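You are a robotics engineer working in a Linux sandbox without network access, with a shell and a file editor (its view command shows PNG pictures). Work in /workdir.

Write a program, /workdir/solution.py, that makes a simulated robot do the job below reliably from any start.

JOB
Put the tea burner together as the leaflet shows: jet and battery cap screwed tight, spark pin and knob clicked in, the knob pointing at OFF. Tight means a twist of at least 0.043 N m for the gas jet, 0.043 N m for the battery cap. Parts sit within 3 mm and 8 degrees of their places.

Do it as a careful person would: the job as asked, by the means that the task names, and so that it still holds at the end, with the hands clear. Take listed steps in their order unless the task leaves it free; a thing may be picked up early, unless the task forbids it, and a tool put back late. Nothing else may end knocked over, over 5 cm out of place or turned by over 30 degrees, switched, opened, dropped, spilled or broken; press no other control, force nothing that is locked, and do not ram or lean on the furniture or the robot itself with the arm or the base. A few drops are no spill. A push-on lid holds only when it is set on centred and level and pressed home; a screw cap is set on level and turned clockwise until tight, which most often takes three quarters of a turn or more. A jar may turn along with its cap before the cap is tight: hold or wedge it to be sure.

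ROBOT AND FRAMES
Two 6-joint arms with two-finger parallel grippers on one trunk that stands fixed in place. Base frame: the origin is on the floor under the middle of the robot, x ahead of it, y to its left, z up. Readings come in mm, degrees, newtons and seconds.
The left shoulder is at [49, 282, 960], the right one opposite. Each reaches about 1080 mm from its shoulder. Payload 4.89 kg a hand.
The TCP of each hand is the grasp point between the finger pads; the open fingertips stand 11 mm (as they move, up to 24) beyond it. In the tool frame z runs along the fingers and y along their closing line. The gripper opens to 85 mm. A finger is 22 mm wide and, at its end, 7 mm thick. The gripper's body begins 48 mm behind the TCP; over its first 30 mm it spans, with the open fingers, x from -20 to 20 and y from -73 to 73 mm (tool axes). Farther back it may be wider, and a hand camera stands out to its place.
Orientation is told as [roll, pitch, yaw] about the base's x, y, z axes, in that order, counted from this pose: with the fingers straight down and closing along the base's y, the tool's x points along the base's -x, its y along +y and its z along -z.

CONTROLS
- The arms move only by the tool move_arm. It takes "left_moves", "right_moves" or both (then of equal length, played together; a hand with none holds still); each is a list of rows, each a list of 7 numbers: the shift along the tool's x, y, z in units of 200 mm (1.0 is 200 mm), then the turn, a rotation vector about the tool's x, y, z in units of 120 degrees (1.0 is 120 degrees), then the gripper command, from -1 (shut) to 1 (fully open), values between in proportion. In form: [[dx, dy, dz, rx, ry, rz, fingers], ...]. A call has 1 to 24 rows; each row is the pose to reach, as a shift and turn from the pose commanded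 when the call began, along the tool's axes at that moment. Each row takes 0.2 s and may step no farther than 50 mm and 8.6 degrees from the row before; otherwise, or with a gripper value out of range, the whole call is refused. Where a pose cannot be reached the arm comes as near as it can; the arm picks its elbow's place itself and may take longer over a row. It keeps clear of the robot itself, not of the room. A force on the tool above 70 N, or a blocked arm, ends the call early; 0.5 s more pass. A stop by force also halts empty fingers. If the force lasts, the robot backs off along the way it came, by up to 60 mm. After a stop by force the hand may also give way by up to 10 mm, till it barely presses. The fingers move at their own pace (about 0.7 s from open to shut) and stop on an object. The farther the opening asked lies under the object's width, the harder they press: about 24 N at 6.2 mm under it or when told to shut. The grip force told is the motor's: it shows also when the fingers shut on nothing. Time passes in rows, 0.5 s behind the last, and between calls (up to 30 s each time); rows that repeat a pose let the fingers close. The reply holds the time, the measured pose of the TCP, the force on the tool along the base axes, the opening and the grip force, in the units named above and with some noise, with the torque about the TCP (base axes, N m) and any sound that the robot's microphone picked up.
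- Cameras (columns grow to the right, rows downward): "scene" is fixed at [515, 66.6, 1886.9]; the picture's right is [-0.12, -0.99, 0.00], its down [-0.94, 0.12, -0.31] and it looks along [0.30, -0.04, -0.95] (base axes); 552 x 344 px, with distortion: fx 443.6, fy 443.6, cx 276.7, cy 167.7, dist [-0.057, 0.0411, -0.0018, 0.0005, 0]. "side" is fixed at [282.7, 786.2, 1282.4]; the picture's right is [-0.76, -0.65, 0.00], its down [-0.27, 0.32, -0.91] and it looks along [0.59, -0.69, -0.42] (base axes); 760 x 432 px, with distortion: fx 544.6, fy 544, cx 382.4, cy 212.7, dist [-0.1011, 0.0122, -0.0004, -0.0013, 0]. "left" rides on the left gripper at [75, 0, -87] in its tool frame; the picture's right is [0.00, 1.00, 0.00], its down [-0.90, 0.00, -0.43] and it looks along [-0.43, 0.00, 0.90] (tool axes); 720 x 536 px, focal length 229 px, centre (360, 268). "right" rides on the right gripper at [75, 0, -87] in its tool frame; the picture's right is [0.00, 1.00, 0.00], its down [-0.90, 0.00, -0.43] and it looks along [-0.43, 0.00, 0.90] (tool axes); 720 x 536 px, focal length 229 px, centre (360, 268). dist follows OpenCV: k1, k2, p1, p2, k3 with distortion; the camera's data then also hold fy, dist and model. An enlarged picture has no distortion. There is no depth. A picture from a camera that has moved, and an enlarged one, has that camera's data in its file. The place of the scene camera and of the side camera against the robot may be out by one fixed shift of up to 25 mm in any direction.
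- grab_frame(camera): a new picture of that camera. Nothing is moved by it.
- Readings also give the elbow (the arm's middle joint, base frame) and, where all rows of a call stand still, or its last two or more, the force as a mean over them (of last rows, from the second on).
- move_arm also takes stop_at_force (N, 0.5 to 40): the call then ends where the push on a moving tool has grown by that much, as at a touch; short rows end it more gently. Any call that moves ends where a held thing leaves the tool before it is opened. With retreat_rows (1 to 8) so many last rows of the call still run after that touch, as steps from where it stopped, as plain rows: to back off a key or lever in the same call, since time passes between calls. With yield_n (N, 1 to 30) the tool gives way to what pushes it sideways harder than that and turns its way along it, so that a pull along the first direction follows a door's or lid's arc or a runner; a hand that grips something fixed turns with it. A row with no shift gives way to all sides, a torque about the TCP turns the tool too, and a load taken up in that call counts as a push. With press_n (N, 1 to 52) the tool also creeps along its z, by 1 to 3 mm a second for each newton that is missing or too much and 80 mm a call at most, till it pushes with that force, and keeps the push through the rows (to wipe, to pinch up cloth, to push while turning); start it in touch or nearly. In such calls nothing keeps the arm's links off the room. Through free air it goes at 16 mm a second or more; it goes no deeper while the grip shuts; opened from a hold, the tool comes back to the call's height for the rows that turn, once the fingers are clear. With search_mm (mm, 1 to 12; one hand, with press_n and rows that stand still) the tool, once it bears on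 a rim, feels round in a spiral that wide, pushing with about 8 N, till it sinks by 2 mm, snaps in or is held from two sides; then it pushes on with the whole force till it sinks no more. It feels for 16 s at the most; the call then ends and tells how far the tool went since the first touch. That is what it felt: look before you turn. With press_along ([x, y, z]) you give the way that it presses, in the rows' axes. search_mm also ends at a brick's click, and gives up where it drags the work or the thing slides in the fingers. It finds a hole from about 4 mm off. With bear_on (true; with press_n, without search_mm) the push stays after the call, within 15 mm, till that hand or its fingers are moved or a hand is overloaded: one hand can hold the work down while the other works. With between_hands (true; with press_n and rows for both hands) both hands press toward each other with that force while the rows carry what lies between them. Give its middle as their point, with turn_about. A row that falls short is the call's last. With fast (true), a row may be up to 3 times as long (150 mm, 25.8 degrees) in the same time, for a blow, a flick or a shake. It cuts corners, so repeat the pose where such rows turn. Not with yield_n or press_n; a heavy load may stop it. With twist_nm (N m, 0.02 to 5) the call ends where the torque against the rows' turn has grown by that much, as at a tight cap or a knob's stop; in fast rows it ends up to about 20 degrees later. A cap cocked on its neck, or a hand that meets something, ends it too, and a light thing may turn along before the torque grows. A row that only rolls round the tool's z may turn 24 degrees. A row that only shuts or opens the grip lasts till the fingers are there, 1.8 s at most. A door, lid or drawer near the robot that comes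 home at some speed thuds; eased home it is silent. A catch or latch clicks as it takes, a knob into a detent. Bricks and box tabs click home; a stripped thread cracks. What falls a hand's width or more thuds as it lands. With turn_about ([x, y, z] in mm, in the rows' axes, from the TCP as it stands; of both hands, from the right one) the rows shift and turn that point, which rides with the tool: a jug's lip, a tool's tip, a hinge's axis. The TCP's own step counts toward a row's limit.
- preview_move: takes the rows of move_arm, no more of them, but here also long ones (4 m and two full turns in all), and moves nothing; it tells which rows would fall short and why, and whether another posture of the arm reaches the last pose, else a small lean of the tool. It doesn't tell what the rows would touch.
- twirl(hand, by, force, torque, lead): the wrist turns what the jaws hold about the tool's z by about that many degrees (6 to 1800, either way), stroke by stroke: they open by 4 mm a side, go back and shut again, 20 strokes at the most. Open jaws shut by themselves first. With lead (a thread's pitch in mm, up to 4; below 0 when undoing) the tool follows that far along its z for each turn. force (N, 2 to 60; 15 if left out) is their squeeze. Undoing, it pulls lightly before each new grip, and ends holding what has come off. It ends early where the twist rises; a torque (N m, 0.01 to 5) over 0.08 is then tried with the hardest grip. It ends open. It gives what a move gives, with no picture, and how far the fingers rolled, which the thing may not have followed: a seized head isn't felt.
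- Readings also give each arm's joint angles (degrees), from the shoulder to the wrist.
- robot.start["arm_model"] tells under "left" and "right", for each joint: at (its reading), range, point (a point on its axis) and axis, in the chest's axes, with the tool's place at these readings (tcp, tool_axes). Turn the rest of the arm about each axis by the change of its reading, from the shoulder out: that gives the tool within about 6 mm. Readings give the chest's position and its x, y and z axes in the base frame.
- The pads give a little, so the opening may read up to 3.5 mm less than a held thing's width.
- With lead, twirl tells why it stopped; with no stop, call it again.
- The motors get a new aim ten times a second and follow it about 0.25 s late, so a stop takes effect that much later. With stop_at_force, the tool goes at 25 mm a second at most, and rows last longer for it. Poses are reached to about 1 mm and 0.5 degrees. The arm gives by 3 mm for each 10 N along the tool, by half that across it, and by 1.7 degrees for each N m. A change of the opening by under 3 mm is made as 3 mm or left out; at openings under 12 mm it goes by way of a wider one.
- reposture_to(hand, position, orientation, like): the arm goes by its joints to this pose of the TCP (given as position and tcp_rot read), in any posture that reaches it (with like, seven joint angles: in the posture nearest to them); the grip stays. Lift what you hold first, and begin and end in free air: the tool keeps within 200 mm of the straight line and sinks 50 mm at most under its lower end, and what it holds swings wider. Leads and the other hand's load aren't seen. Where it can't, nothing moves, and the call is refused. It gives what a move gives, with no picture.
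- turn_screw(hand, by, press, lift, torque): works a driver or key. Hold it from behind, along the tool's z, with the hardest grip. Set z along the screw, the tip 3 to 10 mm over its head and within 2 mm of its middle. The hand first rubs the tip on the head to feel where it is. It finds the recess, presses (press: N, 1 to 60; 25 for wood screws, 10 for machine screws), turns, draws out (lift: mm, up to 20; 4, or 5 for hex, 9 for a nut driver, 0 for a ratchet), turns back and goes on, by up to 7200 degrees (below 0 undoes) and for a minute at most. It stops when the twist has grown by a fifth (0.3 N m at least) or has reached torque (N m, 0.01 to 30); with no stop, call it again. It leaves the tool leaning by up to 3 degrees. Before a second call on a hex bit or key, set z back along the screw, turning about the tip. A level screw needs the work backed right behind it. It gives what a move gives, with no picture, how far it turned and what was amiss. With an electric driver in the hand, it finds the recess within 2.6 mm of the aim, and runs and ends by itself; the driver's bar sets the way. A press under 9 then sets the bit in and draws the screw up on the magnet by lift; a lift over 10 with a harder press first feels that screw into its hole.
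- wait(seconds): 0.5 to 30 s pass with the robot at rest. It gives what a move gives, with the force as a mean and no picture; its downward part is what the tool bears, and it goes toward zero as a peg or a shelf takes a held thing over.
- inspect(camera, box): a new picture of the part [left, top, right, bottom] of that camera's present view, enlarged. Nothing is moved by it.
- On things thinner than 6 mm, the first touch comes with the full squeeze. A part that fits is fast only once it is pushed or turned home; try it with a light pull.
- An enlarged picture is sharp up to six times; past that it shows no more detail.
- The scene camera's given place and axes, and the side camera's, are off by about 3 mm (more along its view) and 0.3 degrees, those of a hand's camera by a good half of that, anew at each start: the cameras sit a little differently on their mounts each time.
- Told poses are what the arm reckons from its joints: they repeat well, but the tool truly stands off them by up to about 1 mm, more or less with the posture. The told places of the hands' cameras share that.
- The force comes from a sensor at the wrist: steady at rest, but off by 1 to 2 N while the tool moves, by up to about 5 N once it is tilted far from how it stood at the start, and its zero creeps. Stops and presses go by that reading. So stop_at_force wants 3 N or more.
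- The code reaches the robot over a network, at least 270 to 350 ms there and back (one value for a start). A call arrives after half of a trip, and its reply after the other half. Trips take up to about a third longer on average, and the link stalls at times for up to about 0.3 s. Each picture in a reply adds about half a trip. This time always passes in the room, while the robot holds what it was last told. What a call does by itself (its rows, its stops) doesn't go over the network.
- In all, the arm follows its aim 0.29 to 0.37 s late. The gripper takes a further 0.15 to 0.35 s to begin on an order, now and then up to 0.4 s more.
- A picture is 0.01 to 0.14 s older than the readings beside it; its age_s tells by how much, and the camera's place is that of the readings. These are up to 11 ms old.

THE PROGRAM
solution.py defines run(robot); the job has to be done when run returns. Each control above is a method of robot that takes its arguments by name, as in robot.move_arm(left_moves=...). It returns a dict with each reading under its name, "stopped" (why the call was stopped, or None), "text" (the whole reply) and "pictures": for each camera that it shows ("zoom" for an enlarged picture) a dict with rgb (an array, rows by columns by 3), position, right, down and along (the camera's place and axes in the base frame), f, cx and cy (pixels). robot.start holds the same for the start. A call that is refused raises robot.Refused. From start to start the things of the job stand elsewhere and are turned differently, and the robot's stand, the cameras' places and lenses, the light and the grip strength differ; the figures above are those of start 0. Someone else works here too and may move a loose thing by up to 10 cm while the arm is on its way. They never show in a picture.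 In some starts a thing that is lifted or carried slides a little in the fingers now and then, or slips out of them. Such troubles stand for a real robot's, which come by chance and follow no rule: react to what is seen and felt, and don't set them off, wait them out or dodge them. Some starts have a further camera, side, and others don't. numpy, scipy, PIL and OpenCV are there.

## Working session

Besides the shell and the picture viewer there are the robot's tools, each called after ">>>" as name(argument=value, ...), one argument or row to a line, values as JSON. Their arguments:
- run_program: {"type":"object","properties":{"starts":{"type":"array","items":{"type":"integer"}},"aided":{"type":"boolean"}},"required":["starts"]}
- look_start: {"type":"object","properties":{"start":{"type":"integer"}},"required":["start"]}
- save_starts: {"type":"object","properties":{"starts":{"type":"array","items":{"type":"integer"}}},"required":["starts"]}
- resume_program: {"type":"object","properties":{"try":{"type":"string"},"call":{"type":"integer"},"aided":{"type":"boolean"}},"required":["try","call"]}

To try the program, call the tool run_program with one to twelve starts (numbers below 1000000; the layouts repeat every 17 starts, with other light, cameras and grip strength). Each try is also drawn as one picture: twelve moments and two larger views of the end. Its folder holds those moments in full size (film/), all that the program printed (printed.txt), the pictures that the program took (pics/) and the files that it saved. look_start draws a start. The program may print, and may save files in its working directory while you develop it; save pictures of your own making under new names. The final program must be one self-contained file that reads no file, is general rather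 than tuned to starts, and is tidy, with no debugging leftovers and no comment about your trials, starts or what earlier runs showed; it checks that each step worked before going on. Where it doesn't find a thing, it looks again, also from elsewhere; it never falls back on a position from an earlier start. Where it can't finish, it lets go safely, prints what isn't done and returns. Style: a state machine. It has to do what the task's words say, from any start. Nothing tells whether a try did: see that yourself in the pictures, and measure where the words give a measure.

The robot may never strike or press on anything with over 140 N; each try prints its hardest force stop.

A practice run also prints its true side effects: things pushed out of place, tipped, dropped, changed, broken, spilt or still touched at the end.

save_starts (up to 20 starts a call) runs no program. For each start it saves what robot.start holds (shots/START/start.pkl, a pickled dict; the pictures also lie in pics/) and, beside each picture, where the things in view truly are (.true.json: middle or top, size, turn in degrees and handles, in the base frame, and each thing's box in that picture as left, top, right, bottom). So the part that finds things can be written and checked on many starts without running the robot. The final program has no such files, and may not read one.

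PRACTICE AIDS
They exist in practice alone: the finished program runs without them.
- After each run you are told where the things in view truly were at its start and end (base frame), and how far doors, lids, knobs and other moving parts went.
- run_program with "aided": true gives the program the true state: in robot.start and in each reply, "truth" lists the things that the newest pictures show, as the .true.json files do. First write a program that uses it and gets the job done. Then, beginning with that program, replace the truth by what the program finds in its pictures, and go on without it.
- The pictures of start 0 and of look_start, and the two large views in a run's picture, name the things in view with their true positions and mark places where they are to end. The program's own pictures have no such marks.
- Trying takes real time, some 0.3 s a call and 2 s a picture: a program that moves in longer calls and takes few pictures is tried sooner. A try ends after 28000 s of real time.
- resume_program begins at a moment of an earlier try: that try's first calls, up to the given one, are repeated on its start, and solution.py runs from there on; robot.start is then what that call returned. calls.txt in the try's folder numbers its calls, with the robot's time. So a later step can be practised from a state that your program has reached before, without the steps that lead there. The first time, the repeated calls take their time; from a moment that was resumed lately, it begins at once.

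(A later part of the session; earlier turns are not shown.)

```bash
cd /workdir; cat > summ.py <<'E'
import json,pickle,numpy as np
for s in range(17):
    st=pickle.load(open(f'shots/{s}/start.pkl','rb'))
    T={}
    for c in ['scene','side','left','right']:
        try:
            for t in json.load(open(f'shots/{s}/pics/000_{c}.true.json'))['things']: T[t['name']]=t
        except Exception as e: pass
    print('START',s,list(st['pictures'].keys()),st['left_position'],st['right_position'],st['chest position'], st['pictures']['scene']['position'], st['pictures']['scene']['rgb'].shape)
    for n,t in T.items(): print('   ',n,t['centre'],t['size'],t['yaw'],t['tilt'],t['foot_top_z'],{k:v for k,v in t.items() if k not in('name','centre','size','yaw','tilt','foot_top_z','box')})
E
python3 summ.py; python3 -c "
import pickle
st=pickle.load(open('shots/0/start.pkl','rb'))
for k,v in st.items():
    if k!='pictures': print(k,':',v)
for k,v in st['pictures'].items(): print(k,{a:b for a,b in v.items() if a!='rgb'})
"
```

```text
START 0 ['scene', 'right', 'left', 'side'] [501.1, 251.7, 1049.9] [561.6, -202.3, 1026.2] [-0.1, 0.0, 959.9] [ 515.    66.6 1886.9] (344, 552, 3)
    tea burner body [888.0, 50.0, 785.0] [230.0, 295.0, 90.0] -90.0 0 [740.0, 830.0] {}
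    drip ring [853.0, -374.0, 748.0] [131.0, 131.0, 16.0] -171.0 0 [740.0, 756.0] {}
    burner cup [955.0, -142.0, 756.0] [58.0, 58.0, 33.0] 79.0 0 [740.0, 773.0] {}
    flame ring [819.0, -124.0, 748.0] [58.0, 58.0, 16.0] 178.0 0 [740.0, 756.0] {}
    burner cap [850.0, -230.0, 746.0] [54.0, 54.0, 12.0] -155.0 0 [740.0, 752.0] {}
    pan support [1040.0, 400.0, 772.0] [164.0, 164.0, 64.0] 1.0 0 [740.0, 804.0] {}
    tea pan trivet [858.0, 390.0, 750.0] [105.0, 105.0, 21.0] -70.0 0 [740.0, 761.0] {}
    knob collar [706.0, -282.0, 744.0] [48.0, 48.0, 8.0] 166.0 0 [740.0, 748.0] {}
    battery [700.0, 120.0, 765.0] [14.0, 14.0, 50.0] 123.0 0 [740.0, 790.0] {}
    gas jet [763.0, -181.0, 746.0] [14.0, 16.0, 12.0] -120.0 0 [740.0, 751.0] {}
    spark pin [754.0, 219.0, 745.0] [10.0, 10.0, 39.0] 161.0 90 [740.0, 750.0] {}
    gas knob [900.0, 252.0, 753.0] [38.0, 38.0, 26.0] -8.0 0 [740.0, 766.0] {}
    battery cap [845.0, 197.0, 752.0] [30.0, 30.0, 24.0] 84.0 0 [740.0, 764.0] {}
    parts block [743.0, 254.0, 751.0] [50.0, 100.0, 22.0] -101.0 0 [740.0, 762.0] {}
START 1 ['scene', 'right', 'left', 'side'] [529.4, 182.7, 1021.8] [581.8, -320.5, 1033.9] [0.0, -0.1, 960.0] [ 617.9 -121.5 1899.1] (344, 552, 3)
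    tea burner body [840.0, -161.0, 785.0] [230.0, 295.0, 90.0] -93.0 0 [740.0, 830.0] {}
    drip ring [1028.0, -494.0, 748.0] [131.0, 131.0, 16.0] -9.0 0 [740.0, 756.0] {}
    burner cup [919.0, -356.0, 756.0] [58.0, 58.0, 33.0] -68.0 0 [740.0, 773.0] {}
    flame ring [797.0, -341.0, 748.0] [58.0, 58.0, 16.0] -90.0 0 [740.0, 756.0] {}
    burner cap [759.0, -459.0, 746.0] [54.0, 54.0, 12.0] -45.0 0 [740.0, 752.0] {}
    pan support [904.0, 171.0, 772.0] [164.0, 164.0, 64.0] 169.0 0 [740.0, 804.0] {}
    tea pan trivet [701.0, 317.0, 750.0] [105.0, 105.0, 21.0] 77.0 0 [740.0, 761.0] {}
    knob collar [695.0, -362.0, 744.0] [48.0, 48.0, 8.0] 54.0 0 [740.0, 748.0] {}
    battery [622.0, 115.0, 765.0] [14.0, 14.0, 50.0] -143.0 0 [740.0, 790.0] {}
    gas jet [648.0, -249.0, 746.0] [14.0, 16.0, 12.0] 60.0 0 [740.0, 751.0] {}
    spark pin [743.0, -8.0, 745.0] [10.0, 10.0, 39.0] 166.0 90 [740.0, 750.0] {}
    gas knob [960.0, 5.0, 753.0] [38.0, 38.0, 26.0] 20.0 0 [740.0, 766.0] {}
    battery cap [820.0, 12.0, 752.0] [30.0, 30.0, 24.0] -97.0 0 [740.0, 764.0] {}
    parts block [725.0, 30.0, 751.0] [50.0, 100.0, 22.0] -90.0 0 [740.0, 762.0] {}
START 2 ['scene', 'right', 'left', 'side'] [512.6, 226.6, 1093.3] [652.7, -201.6, 1023.9] [0.0, -0.1, 959.8] [ 533.9  164.  1863.6] (344, 552, 3)
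    tea burner body [838.0, 50.0, 785.0] [230.0, 295.0, 90.0] -90.0 0 [740.0, 830.0] {}
    drip ring [1001.0, -291.0, 748.0] [131.0, 131.0, 16.0] 156.0 0 [740.0, 756.0] {}
    burner cup [902.0, -140.0, 756.0] [58.0, 58.0, 33.0] -32.0 0 [740.0, 773.0] {}
    flame ring [796.0, -133.0, 748.0] [58.0, 58.0, 16.0] -128.0 0 [740.0, 756.0] {}
    burner cap [737.0, -301.0, 746.0] [54.0, 54.0, 12.0] 66.0 0 [740.0, 752.0] {}
    pan support [902.0, 448.0, 772.0] [164.0, 164.0, 64.0] -177.0 0 [740.0, 804.0] {}
    tea pan trivet [697.0, 433.0, 750.0] [105.0, 105.0, 21.0] -171.0 0 [740.0, 761.0] {}
    knob collar [1000.0, -119.0, 744.0] [48.0, 48.0, 8.0] 45.0 0 [740.0, 748.0] {}
    battery [667.0, 80.0, 765.0] [14.0, 14.0, 50.0] -176.0 0 [740.0, 790.0] {}
    gas jet [667.0, -122.0, 746.0] [14.0, 16.0, 12.0] -8.0 0 [740.0, 751.0] {}
    spark pin [667.0, 160.0, 745.0] [10.0, 10.0, 39.0] 138.0 90 [740.0, 750.0] {}
    gas knob [952.0, 211.0, 753.0] [38.0, 38.0, 26.0] -92.0 0 [740.0, 766.0] {}
    battery cap [885.0, 260.0, 752.0] [30.0, 30.0, 24.0] 108.0 0 [740.0, 764.0] {}
    parts block [725.0, 230.0, 751.0] [50.0, 100.0, 22.0] -90.0 0 [740.0, 762.0] {}
START 3 ['scene', 'right', 'left', 'side'] [519.5, 209.9, 1104.5] [576.6, -189.3, 1029.3] [-0.1, 0.1, 960.0] [ 561.2   86.4 1897.5] (344, 552, 3)
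    tea burner body [892.0, 58.0, 785.0] [230.0, 295.0, 90.0] -90.0 0 [740.0, 830.0] {}
    drip ring [967.0, -253.0, 748.0] [131.0, 131.0, 16.0] -110.0 0 [740.0, 756.0] {}
    burner cup [747.0, -209.0, 756.0] [58.0, 58.0, 33.0] -82.0 0 [740.0, 773.0] {}
    flame ring [766.0, -326.0, 748.0] [58.0, 58.0, 16.0] -15.0 0 [740.0, 756.0] {}
    burner cap [834.0, -224.0, 746.0] [54.0, 54.0, 12.0] -94.0 0 [740.0, 752.0] {}
    pan support [998.0, 361.0, 772.0] [164.0, 164.0, 64.0] -81.0 0 [740.0, 804.0] {}
    tea pan trivet [774.0, 398.0, 750.0] [105.0, 105.0, 21.0] -157.0 0 [740.0, 761.0] {}
    knob collar [779.0, -460.0, 744.0] [48.0, 48.0, 8.0] -38.0 0 [740.0, 748.0] {}
    battery [710.0, 172.0, 765.0] [14.0, 14.0, 50.0] 14.0 0 [740.0, 790.0] {}
    gas jet [738.0, -119.0, 746.0] [14.0, 16.0, 12.0] 43.0 0 [740.0, 751.0] {}
    spark pin [733.0, 288.0, 745.0] [10.0, 10.0, 39.0] 174.0 90 [740.0, 750.0] {}
    gas knob [941.0, 224.0, 753.0] [38.0, 38.0, 26.0] 130.0 0 [740.0, 766.0] {}
    battery cap [845.0, 229.0, 752.0] [30.0, 30.0, 24.0] 16.0 0 [740.0, 764.0] {}
    parts block [737.0, 253.0, 751.0] [50.0, 100.0, 22.0] -74.0 0 [740.0, 762.0] {}
START 4 ['scene', 'right', 'left', 'side'] [674.9, 247.2, 1021.4] [525.6, -193.3, 1116.8] [-0.1, -0.0, 959.9] [ 584.2 -213.  1933.3] (344, 552, 3)
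    tea burner body [876.0, -74.0, 785.0] [230.0, 295.0, 90.0] -92.0 0 [740.0, 830.0] {}
    drip ring [974.0, -521.0, 748.0] [131.0, 131.0, 16.0] 70.0 0 [740.0, 756.0] {}
    burner cup [956.0, -364.0, 756.0] [58.0, 58.0, 33.0] 106.0 0 [740.0, 773.0] {}
    flame ring [744.0, -331.0, 748.0] [58.0, 58.0, 16.0] 17.0 0 [740.0, 756.0] {}
    burner cap [854.0, -265.0, 746.0] [54.0, 54.0, 12.0] -88.0 0 [740.0, 752.0] {}
    pan support [960.0, 335.0, 772.0] [164.0, 164.0, 64.0] 55.0 0 [740.0, 804.0] {}
    tea pan trivet [768.0, 324.0, 750.0] [105.0, 105.0, 21.0] 173.0 0 [740.0, 761.0] {}
    knob collar [714.0, -420.0, 744.0] [48.0, 48.0, 8.0] 141.0 0 [740.0, 748.0] {}
    battery [744.0, 77.0, 765.0] [14.0, 14.0, 50.0] 66.0 0 [740.0, 790.0] {}
    gas jet [792.0, -238.0, 746.0] [14.0, 16.0, 12.0] -129.0 0 [740.0, 751.0] {}
    spark pin [784.0, 131.0, 745.0] [10.0, 10.0, 39.0] -113.0 90 [739.0, 751.0] {}
    gas knob [1063.0, 151.0, 753.0] [38.0, 38.0, 26.0] -48.0 0 [740.0, 766.0] {}
    battery cap [924.0, 152.0, 752.0] [30.0, 30.0, 24.0] 8.0 0 [740.0, 764.0] {}
    parts block [767.0, 167.0, 751.0] [50.0, 100.0, 22.0] -99.0 0 [740.0, 762.0] {}
START 5 ['scene', 'right', 'left', 'side'] [642.3, 283.5, 1079.7] [678.0, -313.3, 1058.9] [-0.2, 0.1, 960.0] [ 644.4   60.2 1873. ] (344, 552, 3)
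    tea burner body [888.0, -100.0, 785.0] [230.0, 295.0, 90.0] -90.0 0 [740.0, 830.0] {}
    drip ring [978.0, -436.0, 748.0] [131.0, 131.0, 16.0] -10.0 0 [740.0, 756.0] {}
    burner cup [813.0, -498.0, 756.0] [58.0, 58.0, 33.0] 117.0 0 [740.0, 773.0] {}
    flame ring [942.0, -288.0, 748.0] [58.0, 58.0, 16.0] -65.0 0 [740.0, 756.0] {}
    burner cap [832.0, -367.0, 746.0] [54.0, 54.0, 12.0] 9.0 0 [740.0, 752.0] {}
    pan support [1102.0, 149.0, 772.0] [164.0, 164.0, 64.0] -127.0 0 [740.0, 804.0] {}
    tea pan trivet [851.0, 278.0, 750.0] [105.0, 105.0, 21.0] -9.0 0 [740.0, 761.0] {}
    knob collar [721.0, -483.0, 744.0] [48.0, 48.0, 8.0] 131.0 0 [740.0, 748.0] {}
    battery [693.0, -7.0, 765.0] [14.0, 14.0, 50.0] -22.0 0 [740.0, 790.0] {}
    gas jet [701.0, -249.0, 746.0] [14.0, 16.0, 12.0] 133.0 0 [740.0, 751.0] {}
    spark pin [780.0, 66.0, 745.0] [10.0, 10.0, 39.0] -101.0 90 [739.0, 751.0] {}
    gas knob [945.0, 87.0, 753.0] [38.0, 38.0, 26.0] 78.0 0 [740.0, 766.0] {}
    battery cap [900.0, 152.0, 752.0] [30.0, 30.0, 24.0] 69.0 0 [740.0, 764.0] {}
    parts block [751.0, 95.0, 751.0] [50.0, 100.0, 22.0] -71.0 0 [740.0, 762.0] {}
START 6 ['scene', 'right', 'left', 'side'] [533.9, 169.8, 1106.5] [572.8, -309.4, 1109.9] [0.0, 0.1, 960.1] [ 517.7  -75.2 1902.4] (344, 552, 3)
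    tea burner body [854.0, -104.0, 785.0] [230.0, 295.0, 90.0] -95.0 0 [740.0, 830.0] {}
    drip ring [1027.0, -475.0, 748.0] [131.0, 131.0, 16.0] 171.0 0 [740.0, 756.0] {}
    burner cup [850.0, -304.0, 756.0] [58.0, 58.0, 33.0] 41.0 0 [740.0, 773.0] {}
    flame ring [719.0, -368.0, 748.0] [58.0, 58.0, 16.0] -61.0 0 [740.0, 756.0] {}
    burner cap [848.0, -503.0, 746.0] [54.0, 54.0, 12.0] -130.0 0 [740.0, 752.0] {}
    pan support [915.0, 335.0, 772.0] [164.0, 164.0, 64.0] 8.0 0 [740.0, 804.0] {}
    tea pan trivet [717.0, 237.0, 750.0] [105.0, 105.0, 21.0] 79.0 0 [740.0, 761.0] {}
    knob collar [734.0, -281.0, 744.0] [48.0, 48.0, 8.0] 85.0 0 [740.0, 748.0] {}
    battery [661.0, 39.0, 765.0] [14.0, 14.0, 50.0] -6.0 0 [740.0, 790.0] {}
    gas jet [649.0, -329.0, 746.0] [14.0, 16.0, 12.0] 5.0 0 [740.0, 751.0] {}
    spark pin [797.0, 87.0, 745.0] [10.0, 10.0, 39.0] -156.0 90 [740.0, 750.0] {}
    gas knob [964.0, 87.0, 753.0] [38.0, 38.0, 26.0] -65.0 0 [740.0, 766.0] {}
    battery cap [877.0, 152.0, 752.0] [30.0, 30.0, 24.0] 45.0 0 [740.0, 764.0] {}
    parts block [737.0, 113.0, 751.0] [50.0, 100.0, 22.0] -119.0 0 [740.0, 762.0] {}
START 7 ['scene', 'right', 'left', 'side'] [629.2, 274.3, 1017.3] [677.0, -321.3, 1022.6] [-0.1, 0.3, 960.0] [ 626.    28.3 1906.1] (344, 552, 3)
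    tea burner body [882.0, -7.0, 785.0] [230.0, 295.0, 90.0] -91.0 0 [740.0, 830.0] {}
    drip ring [1025.0, -364.0, 748.0] [131.0, 131.0, 16.0] -176.0 0 [740.0, 756.0] {}
    burner cup [821.0, -379.0, 756.0] [58.0, 58.0, 33.0] 19.0 0 [740.0, 773.0] {}
    flame ring [874.0, -215.0, 748.0] [58.0, 58.0, 16.0] -39.0 0 [740.0, 756.0] {}
    burner cap [762.0, -279.0, 746.0] [54.0, 54.0, 12.0] -86.0 0 [740.0, 752.0] {}
    pan support [1012.0, 349.0, 772.0] [164.0, 164.0, 64.0] 92.0 0 [740.0, 804.0] {}
    tea pan trivet [832.0, 386.0, 750.0] [105.0, 105.0, 21.0] 30.0 0 [740.0, 761.0] {}
    knob collar [792.0, -525.0, 744.0] [48.0, 48.0, 8.0] 171.0 0 [740.0, 748.0] {}
    battery [695.0, 29.0, 765.0] [14.0, 14.0, 50.0] 83.0 0 [740.0, 790.0] {}
    gas jet [762.0, -165.0, 746.0] [14.0, 16.0, 12.0] -78.0 0 [740.0, 751.0] {}
    spark pin [850.0, 208.0, 745.0] [10.0, 10.0, 39.0] -107.0 90 [740.0, 750.0] {}
    gas knob [963.0, 167.0, 753.0] [38.0, 38.0, 26.0] 12.0 0 [740.0, 766.0] {}
    battery cap [897.0, 185.0, 752.0] [30.0, 30.0, 24.0] 112.0 0 [740.0, 764.0] {}
    parts block [789.0, 199.0, 751.0] [50.0, 100.0, 22.0] -86.0 0 [740.0, 762.0] {}
START 8 ['scene', 'right', 'left', 'side'] [544.1, 135.1, 1117.2] [521.5, -206.2, 1116.0] [0.1, 0.1, 960.1] [ 472.7 -154.4 1917.4] (344, 552, 3)
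    tea burner body [855.0, -52.0, 785.0] [230.0, 295.0, 90.0] -86.0 0 [740.0, 830.0] {}
    drip ring [775.0, -433.0, 748.0] [131.0, 131.0, 16.0] 172.0 0 [740.0, 756.0] {}
    burner cup [972.0, -324.0, 756.0] [58.0, 58.0, 33.0] 150.0 0 [740.0, 773.0] {}
    flame ring [921.0, -420.0, 748.0] [58.0, 58.0, 16.0] 39.0 0 [740.0, 756.0] {}
    burner cap [810.0, -249.0, 746.0] [54.0, 54.0, 12.0] -72.0 0 [740.0, 752.0] {}
    pan support [1074.0, 327.0, 772.0] [164.0, 164.0, 64.0] 179.0 0 [740.0, 804.0] {}
    tea pan trivet [807.0, 308.0, 750.0] [105.0, 105.0, 21.0] 111.0 0 [740.0, 761.0] {}
    knob collar [715.0, -306.0, 744.0] [48.0, 48.0, 8.0] -154.0 0 [740.0, 748.0] {}
    battery [663.0, -22.0, 765.0] [14.0, 14.0, 50.0] 58.0 0 [740.0, 790.0] {}
    gas jet [655.0, -306.0, 746.0] [14.0, 16.0, 12.0] 168.0 0 [740.0, 751.0] {}
    spark pin [788.0, 123.0, 745.0] [10.0, 10.0, 39.0] 142.0 90 [740.0, 750.0] {}
    gas knob [1008.0, 140.0, 753.0] [38.0, 38.0, 26.0] -58.0 0 [740.0, 766.0] {}
    battery cap [866.0, 151.0, 752.0] [30.0, 30.0, 24.0] -100.0 0 [740.0, 764.0] {}
    parts block [720.0, 140.0, 751.0] [50.0, 100.0, 22.0] -94.0 0 [740.0, 762.0] {}
START 9 ['scene', 'right', 'left', 'side'] [515.3, 221.1, 1037.8] [531.5, -178.1, 1079.3] [-0.0, -0.2, 960.1] [ 426.8 -179.6 1924.3] (344, 552, 3)
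    tea burner body [862.0, -16.0, 785.0] [230.0, 295.0, 90.0] -96.0 0 [740.0, 830.0] {}
    drip ring [975.0, -369.0, 748.0] [131.0, 131.0, 16.0] -179.0 0 [740.0, 756.0] {}
    burner cup [975.0, -208.0, 756.0] [58.0, 58.0, 33.0] 102.0 0 [740.0, 773.0] {}
    flame ring [644.0, -270.0, 748.0] [58.0, 58.0, 16.0] 116.0 0 [740.0, 756.0] {}
    burner cap [805.0, -270.0, 746.0] [54.0, 54.0, 12.0] 33.0 0 [740.0, 752.0] {}
    pan support [924.0, 433.0, 772.0] [164.0, 164.0, 64.0] 141.0 0 [740.0, 804.0] {}
    tea pan trivet [706.0, 344.0, 750.0] [105.0, 105.0, 21.0] 67.0 0 [740.0, 761.0] {}
    knob collar [817.0, -491.0, 744.0] [48.0, 48.0, 8.0] -38.0 0 [740.0, 748.0] {}
    battery [648.0, 117.0, 765.0] [14.0, 14.0, 50.0] -122.0 0 [740.0, 790.0] {}
    gas jet [716.0, -261.0, 746.0] [14.0, 16.0, 12.0] 21.0 0 [740.0, 751.0] {}
    spark pin [747.0, 176.0, 745.0] [10.0, 10.0, 39.0] -108.0 90 [740.0, 750.0] {}
    gas knob [874.0, 173.0, 753.0] [38.0, 38.0, 26.0] 174.0 0 [740.0, 766.0] {}
    battery cap [848.0, 246.0, 752.0] [30.0, 30.0, 24.0] -142.0 0 [740.0, 764.0] {}
    parts block [685.0, 193.0, 751.0] [50.0, 100.0, 22.0] -83.0 0 [740.0, 762.0] {}
START 10 ['scene', 'right', 'left', 'side'] [547.1, 120.9, 1049.0] [615.1, -300.8, 1028.3] [0.1, 0.0, 960.0] [ 521.3  131.7 1858.9] (344, 552, 3)
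    tea burner body [841.0, -125.0, 785.0] [230.0, 295.0, 90.0] -93.0 0 [740.0, 830.0] {}
    drip ring [896.0, -484.0, 748.0] [131.0, 131.0, 16.0] -5.0 0 [740.0, 756.0] {}
    burner cup [956.0, -309.0, 756.0] [58.0, 58.0, 33.0] 138.0 0 [740.0, 773.0] {}
    flame ring [677.0, -314.0, 748.0] [58.0, 58.0, 16.0] 142.0 0 [740.0, 756.0] {}
    burner cap [770.0, -377.0, 746.0] [54.0, 54.0, 12.0] 159.0 0 [740.0, 752.0] {}
    pan support [885.0, 232.0, 772.0] [164.0, 164.0, 64.0] -155.0 0 [740.0, 804.0] {}
    tea pan trivet [655.0, 231.0, 750.0] [105.0, 105.0, 21.0] -67.0 0 [740.0, 761.0] {}
    knob collar [756.0, -512.0, 744.0] [48.0, 48.0, 8.0] -156.0 0 [740.0, 748.0] {}
    battery [642.0, 13.0, 765.0] [14.0, 14.0, 50.0] -60.0 0 [740.0, 790.0] {}
    gas jet [647.0, -213.0, 746.0] [14.0, 16.0, 12.0] 151.0 0 [740.0, 751.0] {}
    spark pin [694.0, 134.0, 745.0] [10.0, 10.0, 39.0] 23.0 90 [740.0, 750.0] {}
    gas knob [950.0, 66.0, 753.0] [38.0, 38.0, 26.0] -33.0 0 [740.0, 766.0] {}
    battery cap [886.0, 75.0, 752.0] [30.0, 30.0, 24.0] 148.0 0 [740.0, 764.0] {}
    parts block [702.0, 91.0, 751.0] [50.0, 100.0, 22.0] -96.0 0 [740.0, 762.0] {}
START 11 ['scene', 'right', 'left', 'side'] [645.3, 205.6, 1076.9] [539.7, -327.1, 1095.8] [-0.0, -0.1, 960.0] [ 485.8 -326.4 1821.5] (344, 552, 3)
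    tea burner body [845.0, -99.0, 785.0] [230.0, 295.0, 90.0] -87.0 0 [740.0, 830.0] {}
    drip ring [901.0, -468.0, 748.0] [131.0, 131.0, 16.0] 85.0 0 [740.0, 756.0] {}
    burner cup [746.0, -293.0, 756.0] [58.0, 58.0, 33.0] -15.0 0 [740.0, 773.0] {}
    flame ring [725.0, -478.0, 748.0] [58.0, 58.0, 16.0] -28.0 0 [740.0, 756.0] {}
    burner cap [885.0, -307.0, 746.0] [54.0, 54.0, 12.0] -88.0 0 [740.0, 752.0] {}
    pan support [863.0, 255.0, 772.0] [164.0, 164.0, 64.0] 3.0 0 [740.0, 804.0] {}
    tea pan trivet [682.0, 225.0, 750.0] [105.0, 105.0, 21.0] -123.0 0 [740.0, 761.0] {}
    knob collar [709.0, -571.0, 744.0] [48.0, 48.0, 8.0] -168.0 0 [740.0, 748.0] {}
    battery [712.0, 110.0, 765.0] [14.0, 14.0, 50.0] -10.0 0 [740.0, 790.0] {}
    gas jet [754.0, -379.0, 746.0] [14.0, 16.0, 12.0] 147.0 0 [740.0, 751.0] {}
    spark pin [737.0, 111.0, 745.0] [10.0, 10.0, 39.0] 75.0 90 [739.0, 751.0] {}
    gas knob [1049.0, 66.0, 753.0] [38.0, 38.0, 26.0] -161.0 0 [740.0, 766.0] {}
    battery cap [822.0, 108.0, 752.0] [30.0, 30.0, 24.0] -134.0 0 [740.0, 764.0] {}
    parts block [705.0, 78.0, 751.0] [50.0, 100.0, 22.0] -93.0 0 [740.0, 762.0] {}
START 12 ['scene', 'right', 'left', 'side'] [512.1, 228.3, 1111.9] [661.2, -314.9, 1079.2] [0.0, -0.2, 960.1] [ 416.7   38.4 1920. ] (344, 552, 3)
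    tea burner body [857.0, -69.0, 785.0] [230.0, 295.0, 90.0] -94.0 0 [740.0, 830.0] {}
    drip ring [870.0, -437.0, 748.0] [131.0, 131.0, 16.0] -43.0 0 [740.0, 756.0] {}
    burner cup [947.0, -272.0, 756.0] [58.0, 58.0, 33.0] -141.0 0 [740.0, 773.0] {}
    flame ring [791.0, -262.0, 748.0] [58.0, 58.0, 16.0] -178.0 0 [740.0, 756.0] {}
    burner cap [697.0, -300.0, 746.0] [54.0, 54.0, 12.0] -59.0 0 [740.0, 752.0] {}
    pan support [976.0, 346.0, 772.0] [164.0, 164.0, 64.0] 126.0 0 [740.0, 804.0] {}
    tea pan trivet [780.0, 354.0, 750.0] [105.0, 105.0, 21.0] 108.0 0 [740.0, 761.0] {}
    knob collar [698.0, -430.0, 744.0] [48.0, 48.0, 8.0] 77.0 0 [740.0, 748.0] {}
    battery [676.0, -27.0, 765.0] [14.0, 14.0, 50.0] -93.0 0 [740.0, 790.0] {}
    gas jet [660.0, -228.0, 746.0] [14.0, 16.0, 12.0] -51.0 0 [740.0, 751.0] {}
    spark pin [768.0, 189.0, 745.0] [10.0, 10.0, 39.0] 81.0 90 [740.0, 750.0] {}
    gas knob [968.0, 153.0, 753.0] [38.0, 38.0, 26.0] -2.0 0 [740.0, 766.0] {}
    battery cap [905.0, 117.0, 752.0] [30.0, 30.0, 24.0] 34.0 0 [740.0, 764.0] {}
    parts block [725.0, 130.0, 751.0] [50.0, 100.0, 22.0] -90.0 0 [740.0, 762.0] {}
START 13 ['scene', 'right', 'left', 'side'] [629.5, 307.2, 1041.5] [668.5, -249.5, 1018.1] [-0.1, -0.1, 959.9] [ 549.3   55.9 1864.2] (344, 552, 3)
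    tea burner body [858.0, -20.0, 785.0] [230.0, 295.0, 90.0] -93.0 0 [740.0, 830.0] {}
    drip ring [1041.0, -381.0, 748.0] [131.0, 131.0, 16.0] 166.0 0 [740.0, 756.0] {}
    burner cup [783.0, -239.0, 756.0] [58.0, 58.0, 33.0] -155.0 0 [740.0, 773.0] {}
    flame ring [786.0, -347.0, 748.0] [58.0, 58.0, 16.0] 13.0 0 [740.0, 756.0] {}
    burner cap [893.0, -203.0, 746.0] [54.0, 54.0, 12.0] 95.0 0 [740.0, 752.0] {}
    pan support [874.0, 352.0, 772.0] [164.0, 164.0, 64.0] 166.0 0 [740.0, 804.0] {}
    tea pan trivet [688.0, 341.0, 750.0] [105.0, 105.0, 21.0] 81.0 0 [740.0, 761.0] {}
    knob collar [863.0, -466.0, 744.0] [48.0, 48.0, 8.0] -69.0 0 [740.0, 748.0] {}
    battery [654.0, 105.0, 765.0] [14.0, 14.0, 50.0] -110.0 0 [740.0, 790.0] {}
    gas jet [676.0, -2.0, 746.0] [14.0, 16.0, 12.0] 124.0 0 [740.0, 751.0] {}
    spark pin [765.0, 195.0, 774.0] [10.0, 10.0, 39.0] -86.0 0 [755.0, 794.0] {}
    gas knob [982.0, 202.0, 753.0] [38.0, 38.0, 26.0] -80.0 0 [740.0, 766.0] {}
    battery cap [850.0, 170.0, 752.0] [30.0, 30.0, 24.0] -29.0 0 [740.0, 764.0] {}
    parts block [740.0, 193.0, 751.0] [50.0, 100.0, 22.0] -86.0 0 [740.0, 762.0] {}
START 14 ['scene', 'right', 'left', 'side'] [558.4, 49.7, 1059.5] [594.9, -422.6, 1109.2] [0.0, -0.0, 959.8] [ 581.5    8.4 1870.4] (344, 552, 3)
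    tea burner body [859.0, -174.0, 785.0] [230.0, 295.0, 90.0] -89.0 0 [740.0, 830.0] {}
    drip ring [1018.0, -501.0, 748.0] [131.0, 131.0, 16.0] -138.0 0 [740.0, 756.0] {}
    burner cup [816.0, -350.0, 756.0] [58.0, 58.0, 33.0] -134.0 0 [740.0, 773.0] {}
    flame ring [692.0, -495.0, 748.0] [58.0, 58.0, 16.0] -143.0 0 [740.0, 756.0] {}
    burner cap [829.0, -445.0, 746.0] [54.0, 54.0, 12.0] -94.0 0 [740.0, 752.0] {}
    pan support [927.0, 235.0, 772.0] [164.0, 164.0, 64.0] -82.0 0 [740.0, 804.0] {}
    tea pan trivet [697.0, 191.0, 750.0] [105.0, 105.0, 21.0] -93.0 0 [740.0, 761.0] {}
    knob collar [794.0, -564.0, 744.0] [48.0, 48.0, 8.0] -28.0 0 [740.0, 748.0] {}
    battery [681.0, -25.0, 765.0] [14.0, 14.0, 50.0] 43.0 0 [740.0, 790.0] {}
    gas jet [692.0, -424.0, 746.0] [14.0, 16.0, 12.0] 103.0 0 [740.0, 751.0] {}
    spark pin [852.0, 57.0, 745.0] [10.0, 10.0, 39.0] 158.0 90 [739.0, 751.0] {}
    gas knob [984.0, -13.0, 753.0] [38.0, 38.0, 26.0] 41.0 0 [740.0, 766.0] {}
    battery cap [871.0, -10.0, 752.0] [30.0, 30.0, 24.0] -176.0 0 [740.0, 764.0] {}
    parts block [799.0, 79.0, 751.0] [50.0, 100.0, 22.0] -106.0 0 [740.0, 762.0] {}
START 15 ['scene', 'right', 'left', 'side'] [520.2, 209.5, 1055.7] [488.2, -274.9, 1092.4] [0.2, 0.2, 960.0] [ 752.7   66.5 1971.8] (344, 552, 3)
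    tea burner body [874.0, -88.0, 785.0] [230.0, 295.0, 90.0] -89.0 0 [740.0, 830.0] {}
    drip ring [913.0, -513.0, 748.0] [131.0, 131.0, 16.0] -180.0 0 [740.0, 756.0] {}
    burner cup [859.0, -379.0, 756.0] [58.0, 58.0, 33.0] -6.0 0 [740.0, 773.0] {}
    flame ring [673.0, -367.0, 748.0] [58.0, 58.0, 16.0] 42.0 0 [740.0, 756.0] {}
    burner cap [782.0, -334.0, 746.0] [54.0, 54.0, 12.0] -8.0 0 [740.0, 752.0] {}
    pan support [953.0, 329.0, 772.0] [164.0, 164.0, 64.0] -129.0 0 [740.0, 804.0] {}
    tea pan trivet [760.0, 247.0, 750.0] [105.0, 105.0, 21.0] -83.0 0 [740.0, 761.0] {}
    knob collar [782.0, -408.0, 744.0] [48.0, 48.0, 8.0] 81.0 0 [740.0, 748.0] {}
    battery [692.0, 146.0, 765.0] [14.0, 14.0, 50.0] -4.0 0 [740.0, 790.0] {}
    gas jet [669.0, -160.0, 746.0] [14.0, 16.0, 12.0] 66.0 0 [740.0, 751.0] {}
    spark pin [828.0, 90.0, 745.0] [10.0, 10.0, 39.0] 123.0 90 [740.0, 750.0] {}
    gas knob [1019.0, 100.0, 753.0] [38.0, 38.0, 26.0] -169.0 0 [740.0, 766.0] {}
    battery cap [898.0, 145.0, 752.0] [30.0, 30.0, 24.0] -14.0 0 [740.0, 764.0] {}
    parts block [725.0, 80.0, 751.0] [50.0, 100.0, 22.0] -90.0 0 [740.0, 762.0] {}
START 16 ['scene', 'right', 'left', 'side'] [621.1, 210.0, 1071.6] [524.1, -198.5, 1073.1] [0.1, 0.2, 959.9] [ 547.2 -201.8 1916.5] (344, 552, 3)
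    tea burner body [875.0, -45.0, 785.0] [230.0, 295.0, 90.0] -86.0 0 [740.0, 830.0] {}
    drip ring [947.0, -401.0, 748.0] [131.0, 131.0, 16.0] -68.0 0 [740.0, 756.0] {}
    burner cup [1026.0, -248.0, 756.0] [58.0, 58.0, 33.0] 170.0 0 [740.0, 773.0] {}
    flame ring [907.0, -233.0, 748.0] [58.0, 58.0, 16.0] 30.0 0 [740.0, 756.0] {}
    burner cap [813.0, -261.0, 746.0] [54.0, 54.0, 12.0] 165.0 0 [740.0, 752.0] {}
    pan support [1058.0, 340.0, 772.0] [164.0, 164.0, 64.0] 13.0 0 [740.0, 804.0] {}
    tea pan trivet [820.0, 403.0, 750.0] [105.0, 105.0, 21.0] 129.0 0 [740.0, 761.0] {}
    knob collar [823.0, -538.0, 744.0] [48.0, 48.0, 8.0] -55.0 0 [740.0, 748.0] {}
    battery [685.0, 244.0, 765.0] [14.0, 14.0, 50.0] -179.0 0 [740.0, 790.0] {}
    gas jet [739.0, -197.0, 746.0] [14.0, 16.0, 12.0] 174.0 0 [740.0, 751.0] {}
    spark pin [788.0, 184.0, 745.0] [10.0, 10.0, 39.0] 109.0 90 [740.0, 750.0] {}
    gas knob [966.0, 190.0, 753.0] [38.0, 38.0, 26.0] -50.0 0 [740.0, 766.0] {}
    battery cap [926.0, 122.0, 752.0] [30.0, 30.0, 24.0] 127.0 0 [740.0, 764.0] {}
    parts block [775.0, 130.0, 751.0] [50.0, 100.0, 22.0] -90.0 0 [740.0, 762.0] {}
stopped : None
text : time: 0.0
left_position: [501.1, 251.7, 1049.9]
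left_tcp_rot: [0.0, 0.0, 0.0]
left_wrist_force: [0.0, 0.0, 0.0]
left_torque: [0.0, 0.0, 0.0]
left_grip_width: 85.3
left_gripper_force: 0.1
left_joint angles: [4.4, -3.8, 0.0, 107.4, 103.6, 90.0, 4.4]
left_elbow: [30.9, 414.9, 1384.1]
right_position: [561.6, -202.3, 1026.2]
right_tcp_rot: [0.0, -0.1, 0.0]
right_wrist_force: [0.0, 0.0, 0.0]
right_torque: [0.0, 0.0, 0.0]
right_grip_width: 85.3
right_gripper_force: 0.1
right_joint angles: [9.3, 7.4, 0.0, 99.4, 106.9, 90.0, 9.3]
right_elbow: [113.1, -404.0, 1381.1]
chest position: [-0.1, 0.0, 959.9]
chest axes: [[1.0, 0.0, 0.0], [0.0, 1.0, 0.0], [0.0, 0.0, 1.0]]
time : 0.0
left_position : [501.1, 251.7, 1049.9]
left_tcp_rot : [0.0, 0.0, 0.0]
left_wrist_force : [0.0, 0.0, 0.0]
left_torque : [0.0, 0.0, 0.0]
left_grip_width : 85.3
left_gripper_force : 0.1
left_joint angles : [4.4, -3.8, 0.0, 107.4, 103.6, 90.0, 4.4]
left_elbow : [30.9, 414.9, 1384.1]
right_position : [561.6, -202.3, 1026.2]
right_tcp_rot : [0.0, -0.1, 0.0]
right_wrist_force : [0.0, 0.0, 0.0]
right_torque : [0.0, 0.0, 0.0]
right_grip_width : 85.3
right_gripper_force : 0.1
right_joint angles : [9.3, 7.4, 0.0, 99.4, 106.9, 90.0, 9.3]
right_elbow : [113.1, -404.0, 1381.1]
chest position : [-0.1, 0.0, 959.9]
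chest axes : [[1.0, 0.0, 0.0], [0.0, 1.0, 0.0], [0.0, 0.0, 1.0]]
arm_model : {'left': {'at': [4.39, -3.84, 0.0, 107.44, 103.6, 89.99, 4.38], 'range': [[-170.0, 170.0], [-95.0, 112.0], [0.0, 0.0], [2.0, 164.0], [-66.0, 273.0], [-170.0, 170.0], [-175.0, 175.0]], 'point': [[60.0, 420.0, 0.0], [49.4, 282.4, 0.0], [49.4, 282.4, 0.0], [31.1, 415.2, 424.0], [411.0, 386.0, 331.9], [401.3, 259.4, 331.9], [501.0, 251.7, 231.9]], 'axis': [[0.0, 0.0, -1.0], [0.0765, 0.9971, 0.0], [0.0, 0.0, 0.0], [0.0765, 0.9971, 0.0], [-0.0765, -0.9971, 0.0], [0.9971, -0.0765, 0.0001], [0.0, 0.0001, 1.0]], 'slides': [False, False, False, False, False, False, False], 'tcp': [501.0, 251.7, 89.8], 'tool_axes': [[-1.0, 0.0001, 0.0], [0.0001, 1.0, -0.0001], [0.0, -0.0001, -1.0]]}, 'right': {'at': [9.28, 7.37, 0.0, 99.45, 106.87, 90.02, 9.27], 'range': [[-170.0, 170.0], [-95.0, 112.0], [0.0, 0.0], [2.0, 164.0], [-66.0, 273.0], [-170.0, 170.0], [-175.0, 175.0]], 'point': [[60.0, -420.0, 0.0], [37.7, -283.8, 0.0], [37.7, -283.8, 0.0], [112.7, -404.3, 421.5], [483.0, -343.8, 308.1], [462.5, -218.4, 308.1], [561.3, -202.3, 208.2]], 'axis': [[0.0, 0.0, 1.0], [-0.1613, 0.9869, 0.0], [0.0, 0.0, 0.0], [-0.1613, 0.9869, 0.0], [0.1613, -0.9869, 0.0], [-0.9869, -0.1613, -0.001], [0.001, -0.0002, -1.0]], 'slides': [False, False, False, False, False, False, False], 'tcp': [561.5, -202.3, 66.1], 'tool_axes': [[-1.0, -0.0002, -0.001], [-0.0002, 1.0, -0.0002], [0.001, -0.0002, -1.0]]}}
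scene {'position': array([ 515. ,   66.6, 1886.9]), 'right': array([-0.1228, -0.9924,  0.    ]), 'down': array([-0.9446,  0.1169, -0.3066]), 'along': array([ 0.3043, -0.0377, -0.9518]), 'f': 443.6, 'cx': 276.7, 'cy': 167.7, 'fy': 443.6, 'dist': array([-0.057 ,  0.0411, -0.0018,  0.0005,  0.    ]), 'model': 'radial', 'age_s': 0.089}
right {'position': array([ 488.2, -202.9, 1113.7]), 'right': array([6.e-04, 1.e+00, 0.e+00]), 'down': array([ 9.018e-01, -5.000e-04,  4.322e-01]), 'along': array([ 4.322e-01, -2.000e-04, -9.018e-01]), 'f': 228.7, 'cx': 360.0, 'cy': 268.0, 'age_s': 0.052}
left {'position': array([ 426.8,  251.5, 1136.7]), 'right': array([8.e-04, 1.e+00, 4.e-04]), 'down': array([ 9.023e-01, -8.000e-04,  4.311e-01]), 'along': array([ 0.4311, -0.    , -0.9023]), 'f': 228.7, 'cx': 360.0, 'cy': 268.0, 'age_s': 0.055}
side {'position': array([ 282.7,  786.2, 1282.4]), 'right': array([-0.7575, -0.6528,  0.    ]), 'down': array([-0.2748,  0.3188, -0.9071]), 'along': array([ 0.5922, -0.6871, -0.4209]), 'f': 544.6, 'cx': 382.4, 'cy': 212.7, 'fy': 544.0, 'dist': array([-0.1011,  0.0122, -0.0004, -0.0013,  0.    ]), 'model': 'radial', 'age_s': 0.088}
```

```bash
cd /workdir; cat > solution.py <<'E'
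def run(robot):
    for cam,box in [('side',[200,65,400,230]),('side',[205,80,305,160]),('side',[285,70,385,150]),('side',[220,145,320,225]),('side',[300,125,400,205]),('scene',[190,0,365,90]),('scene',[205,95,325,225]),('side',[300,180,490,300])]:
        r=robot.inspect(camera=cam,box=box)
        print(r['text'], {k:{a:(b.shape if a=='rgb' else b) for a,b in v.items()} for k,v in r['pictures'].items()})
E
```

```text
(no output)
```

>>> run_program(
  starts=[0],
  aided=true,
)

```text
start 0: the program ran to its end; ended at 4 s after 8 calls; force stops 0; side effects: none; picture: runs/002_start0/film.png
truly, at the start (base frame, mm): tea burner body middle [888.0, 50.0, 785.0], turned -90.0 degrees; drip ring middle [853.0, -374.0, 748.0], turned -171.0 degrees; burner cup middle [955.0, -142.0, 756.0], turned 79.0 degrees; flame ring middle [819.0, -124.0, 748.0], turned 178.0 degrees; burner cap middle [850.0, -230.0, 746.0], turned -155.0 degrees; pan support middle [1040.0, 400.0, 772.0], turned 1.0 degrees; tea pan trivet middle [858.0, 390.0, 750.0], turned -70.0 degrees; knob collar middle [706.0, -282.0, 744.0], turned 166.0 degrees; battery middle [700.0, 120.0, 765.0], turned 123.0 degrees; gas jet middle [763.0, -181.0, 746.0], turned -120.0 degrees; spark pin middle [754.0, 219.0, 745.0], turned 161.0 degrees; gas knob middle [900.0, 252.0, 753.0], turned -8.0 degrees; battery cap middle [845.0, 197.0, 752.0], turned 84.0 degrees; parts block middle [743.0, 254.0, 751.0], turned -101.0 degrees
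truly, at the end (base frame, mm): tea burner body middle [888.0, 50.0, 785.0], turned -90.0 degrees; drip ring middle [853.0, -374.0, 748.0], turned -171.0 degrees; burner cup middle [955.0, -142.0, 756.0], turned 79.0 degrees; flame ring middle [819.0, -124.0, 748.0], turned 178.0 degrees; burner cap middle [850.0, -230.0, 746.0], turned -155.0 degrees; pan support middle [1040.0, 400.0, 772.0], turned 1.0 degrees; tea pan trivet middle [858.0, 390.0, 750.0], turned -70.0 degrees; knob collar middle [706.0, -282.0, 744.0], turned 166.0 degrees; battery middle [700.0, 120.0, 765.0], turned 123.0 degrees; gas jet middle [763.0, -181.0, 746.0], turned -120.0 degrees; spark pin middle [754.0, 219.0, 745.0], turned 161.0 degrees; gas knob middle [900.0, 252.0, 753.0], turned -8.0 degrees; battery cap middle [845.0, 197.0, 752.0], turned 84.0 degrees; parts block middle [743.0, 254.0, 751.0], turned -101.0 degrees
times; it has an f, cx and cy of its own {'zoom': {'position': array([ 282.7,  786.2, 1282.4]), 'right': array([-0.7575, -0.6528,  0.    ]), 'down': array([-0.2748,  0.3188, -0.9071]), 'along': array([ 0.5922, -0.6871, -0.4209]), 'f': 1407.9, 'cx': 596.8, 'cy': 389.0, 'age_s': 0.087, 'rgb': (434, 760, 3)}}
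5.29 times; it has an f, cx and cy of its own {'zoom': {'position': array([ 282.7,  786.2, 1282.4]), 'right': array([-0.7575, -0.6528,  0.    ]), 'down': array([-0.2748,  0.3188, -0.9071]), 'along': array([ 0.5922, -0.6871, -0.4209]), 'f': 2883.4, 'cx': 1062.1, 'cy': 714.3, 'age_s': 0.069, 'rgb': (434, 760, 3)}}
5.34 times; it has an f, cx and cy of its own {'zoom': {'position': array([ 282.7,  786.2, 1282.4]), 'right': array([-0.7575, -0.6528,  0.    ]), 'down': array([-0.2748,  0.3188, -0.9071]), 'along': array([ 0.5922, -0.6871, -0.4209]), 'f': 2908.1, 'cx': 635.1, 'cy': 770.0, 'age_s': 0.091, 'rgb': (434, 760, 3)}}
5.37 times; it has an f, cx and cy of its own {'zoom': {'position': array([ 282.7,  786.2, 1282.4]), 'right': array([-0.7575, -0.6528,  0.    ]), 'down': array([-0.2748,  0.3188, -0.9071]), 'along': array([ 0.5922, -0.6871, -0.4209]), 'f': 2927.0, 'cx': 988.3, 'cy': 367.4, 'age_s': 0.087, 'rgb': (434, 760, 3)}}
5.40 times; it has an f, cx and cy of its own {'zoom': {'position': array([ 282.7,  786.2, 1282.4]), 'right': array([-0.7575, -0.6528,  0.    ]), 'down': array([-0.2748,  0.3188, -0.9071]), 'along': array([ 0.5922, -0.6871, -0.4209]), 'f': 2939.7, 'cx': 555.5, 'cy': 475.7, 'age_s': 0.119, 'rgb': (434, 760, 3)}}
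3.13 times; it has an f, cx and cy of its own {'zoom': {'position': array([ 515. ,   66.6, 1886.9]), 'right': array([-0.1228, -0.9924,  0.    ]), 'down': array([-0.9446,  0.1169, -0.3066]), 'along': array([ 0.3043, -0.0377, -0.9518]), 'f': 1388.4, 'cx': 273.5, 'cy': 559.3, 'age_s': 0.056, 'rgb': (347, 552, 3)}}
2.66 times; it has an f, cx and cy of its own {'zoom': {'position': array([ 515. ,   66.6, 1886.9]), 'right': array([-0.1228, -0.9924,  0.    ]), 'down': array([-0.9446,  0.1169, -0.3066]), 'along': array([ 0.3043, -0.0377, -0.9518]), 'f': 1179.7, 'cx': 307.3, 'cy': 193.5, 'age_s': 0.118, 'rgb': (347, 552, 3)}}
3.59 times; it has an f, cx and cy of its own {'zoom': {'position': array([ 282.7,  786.2, 1282.4]), 'right': array([-0.7575, -0.6528,  0.    ]), 'down': array([-0.2748,  0.3188, -0.9071]), 'along': array([ 0.5922, -0.6871, -0.4209]), 'f': 1955.6, 'cx': 333.8, 'cy': 118.0, 'age_s': 0.088, 'rgb': (434, 760, 3)}}
```

```bash
cd /workdir; ls -R runs/002_start0; cat runs/002_start0/calls.txt; cat runs/002_start0/printed.txt | head -5
```

```text
runs/002_start0:
calls.txt
film
film.png
pics
printed.txt
solution.py

runs/002_start0/film:
00_0s.png
01_0s.png
02_0s.png
03_0s.png
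04_0s.png
05_0s.png
06_4s.png
07_4s.png
08_4s.png
09_4s.png
10_4s.png
11_4s.png

runs/002_start0/pics:
000_left.json
000_left.png
000_right.json
000_right.png
000_scene.json
000_scene.png
000_side.json
000_side.png
001_zoom.json
001_zoom.png
002_zoom.json
002_zoom.png
003_zoom.json
003_zoom.png
004_zoom.json
004_zoom.png
005_zoom.json
005_zoom.png
006_zoom.json
006_zoom.png
007_zoom.json
007_zoom.png
008_zoom.json
008_zoom.png
1 0.2 s inspect
2 0.7 s inspect
3 1.1 s inspect
4 1.7 s inspect
5 2.2 s inspect
6 2.6 s inspect
7 3.2 s inspect
8 3.6 s inspect
2.59 times; it has an f, cx and cy of its own {'zoom': {'position': array([ 282.7,  786.2, 1282.4]), 'right': array([-0.7575, -0.6528,  0.    ]), 'down': array([-0.2748,  0.3188, -0.9071]), 'along': array([ 0.5922, -0.6871, -0.4209]), 'f': 1407.9, 'cx': 596.8, 'cy': 389.0, 'age_s': 0.087, 'rgb': (434, 760, 3)}}
5.29 times; it has an f, cx and cy of its own {'zoom': {'position': array([ 282.7,  786.2, 1282.4]), 'right': array([-0.7575, -0.6528,  0.    ]), 'down': array([-0.2748,  0.3188, -0.9071]), 'along': array([ 0.5922, -0.6871, -0.4209]), 'f': 2883.4, 'cx': 1062.1, 'cy': 714.3, 'age_s': 0.069, 'rgb': (434, 760, 3)}}
5.34 times; it has an f, cx and cy of its own {'zoom': {'position': array([ 282.7,  786.2, 1282.4]), 'right': array([-0.7575, -0.6528,  0.    ]), 'down': array([-0.2748,  0.3188, -0.9071]), 'along': array([ 0.5922, -0.6871, -0.4209]), 'f': 2908.1, 'cx': 635.1, 'cy': 770.0, 'age_s': 0.091, 'rgb': (434, 760, 3)}}
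5.37 times; it has an f, cx and cy of its own {'zoom': {'position': array([ 282.7,  786.2, 1282.4]), 'right': array([-0.7575, -0.6528,  0.    ]), 'down': array([-0.2748,  0.3188, -0.9071]), 'along': array([ 0.5922, -0.6871, -0.4209]), 'f': 2927.0, 'cx': 988.3, 'cy': 367.4, 'age_s': 0.087, 'rgb': (434, 760, 3)}}
5.40 times; it has an f, cx and cy of its own {'zoom': {'position': array([ 282.7,  786.2, 1282.4]), 'right': array([-0.7575, -0.6528,  0.    ]), 'down': array([-0.2748,  0.3188, -0.9071]), 'along': array([ 0.5922, -0.6871, -0.4209]), 'f': 2939.7, 'cx': 555.5, 'cy': 475.7, 'age_s': 0.119, 'rgb': (434, 760, 3)}}
```

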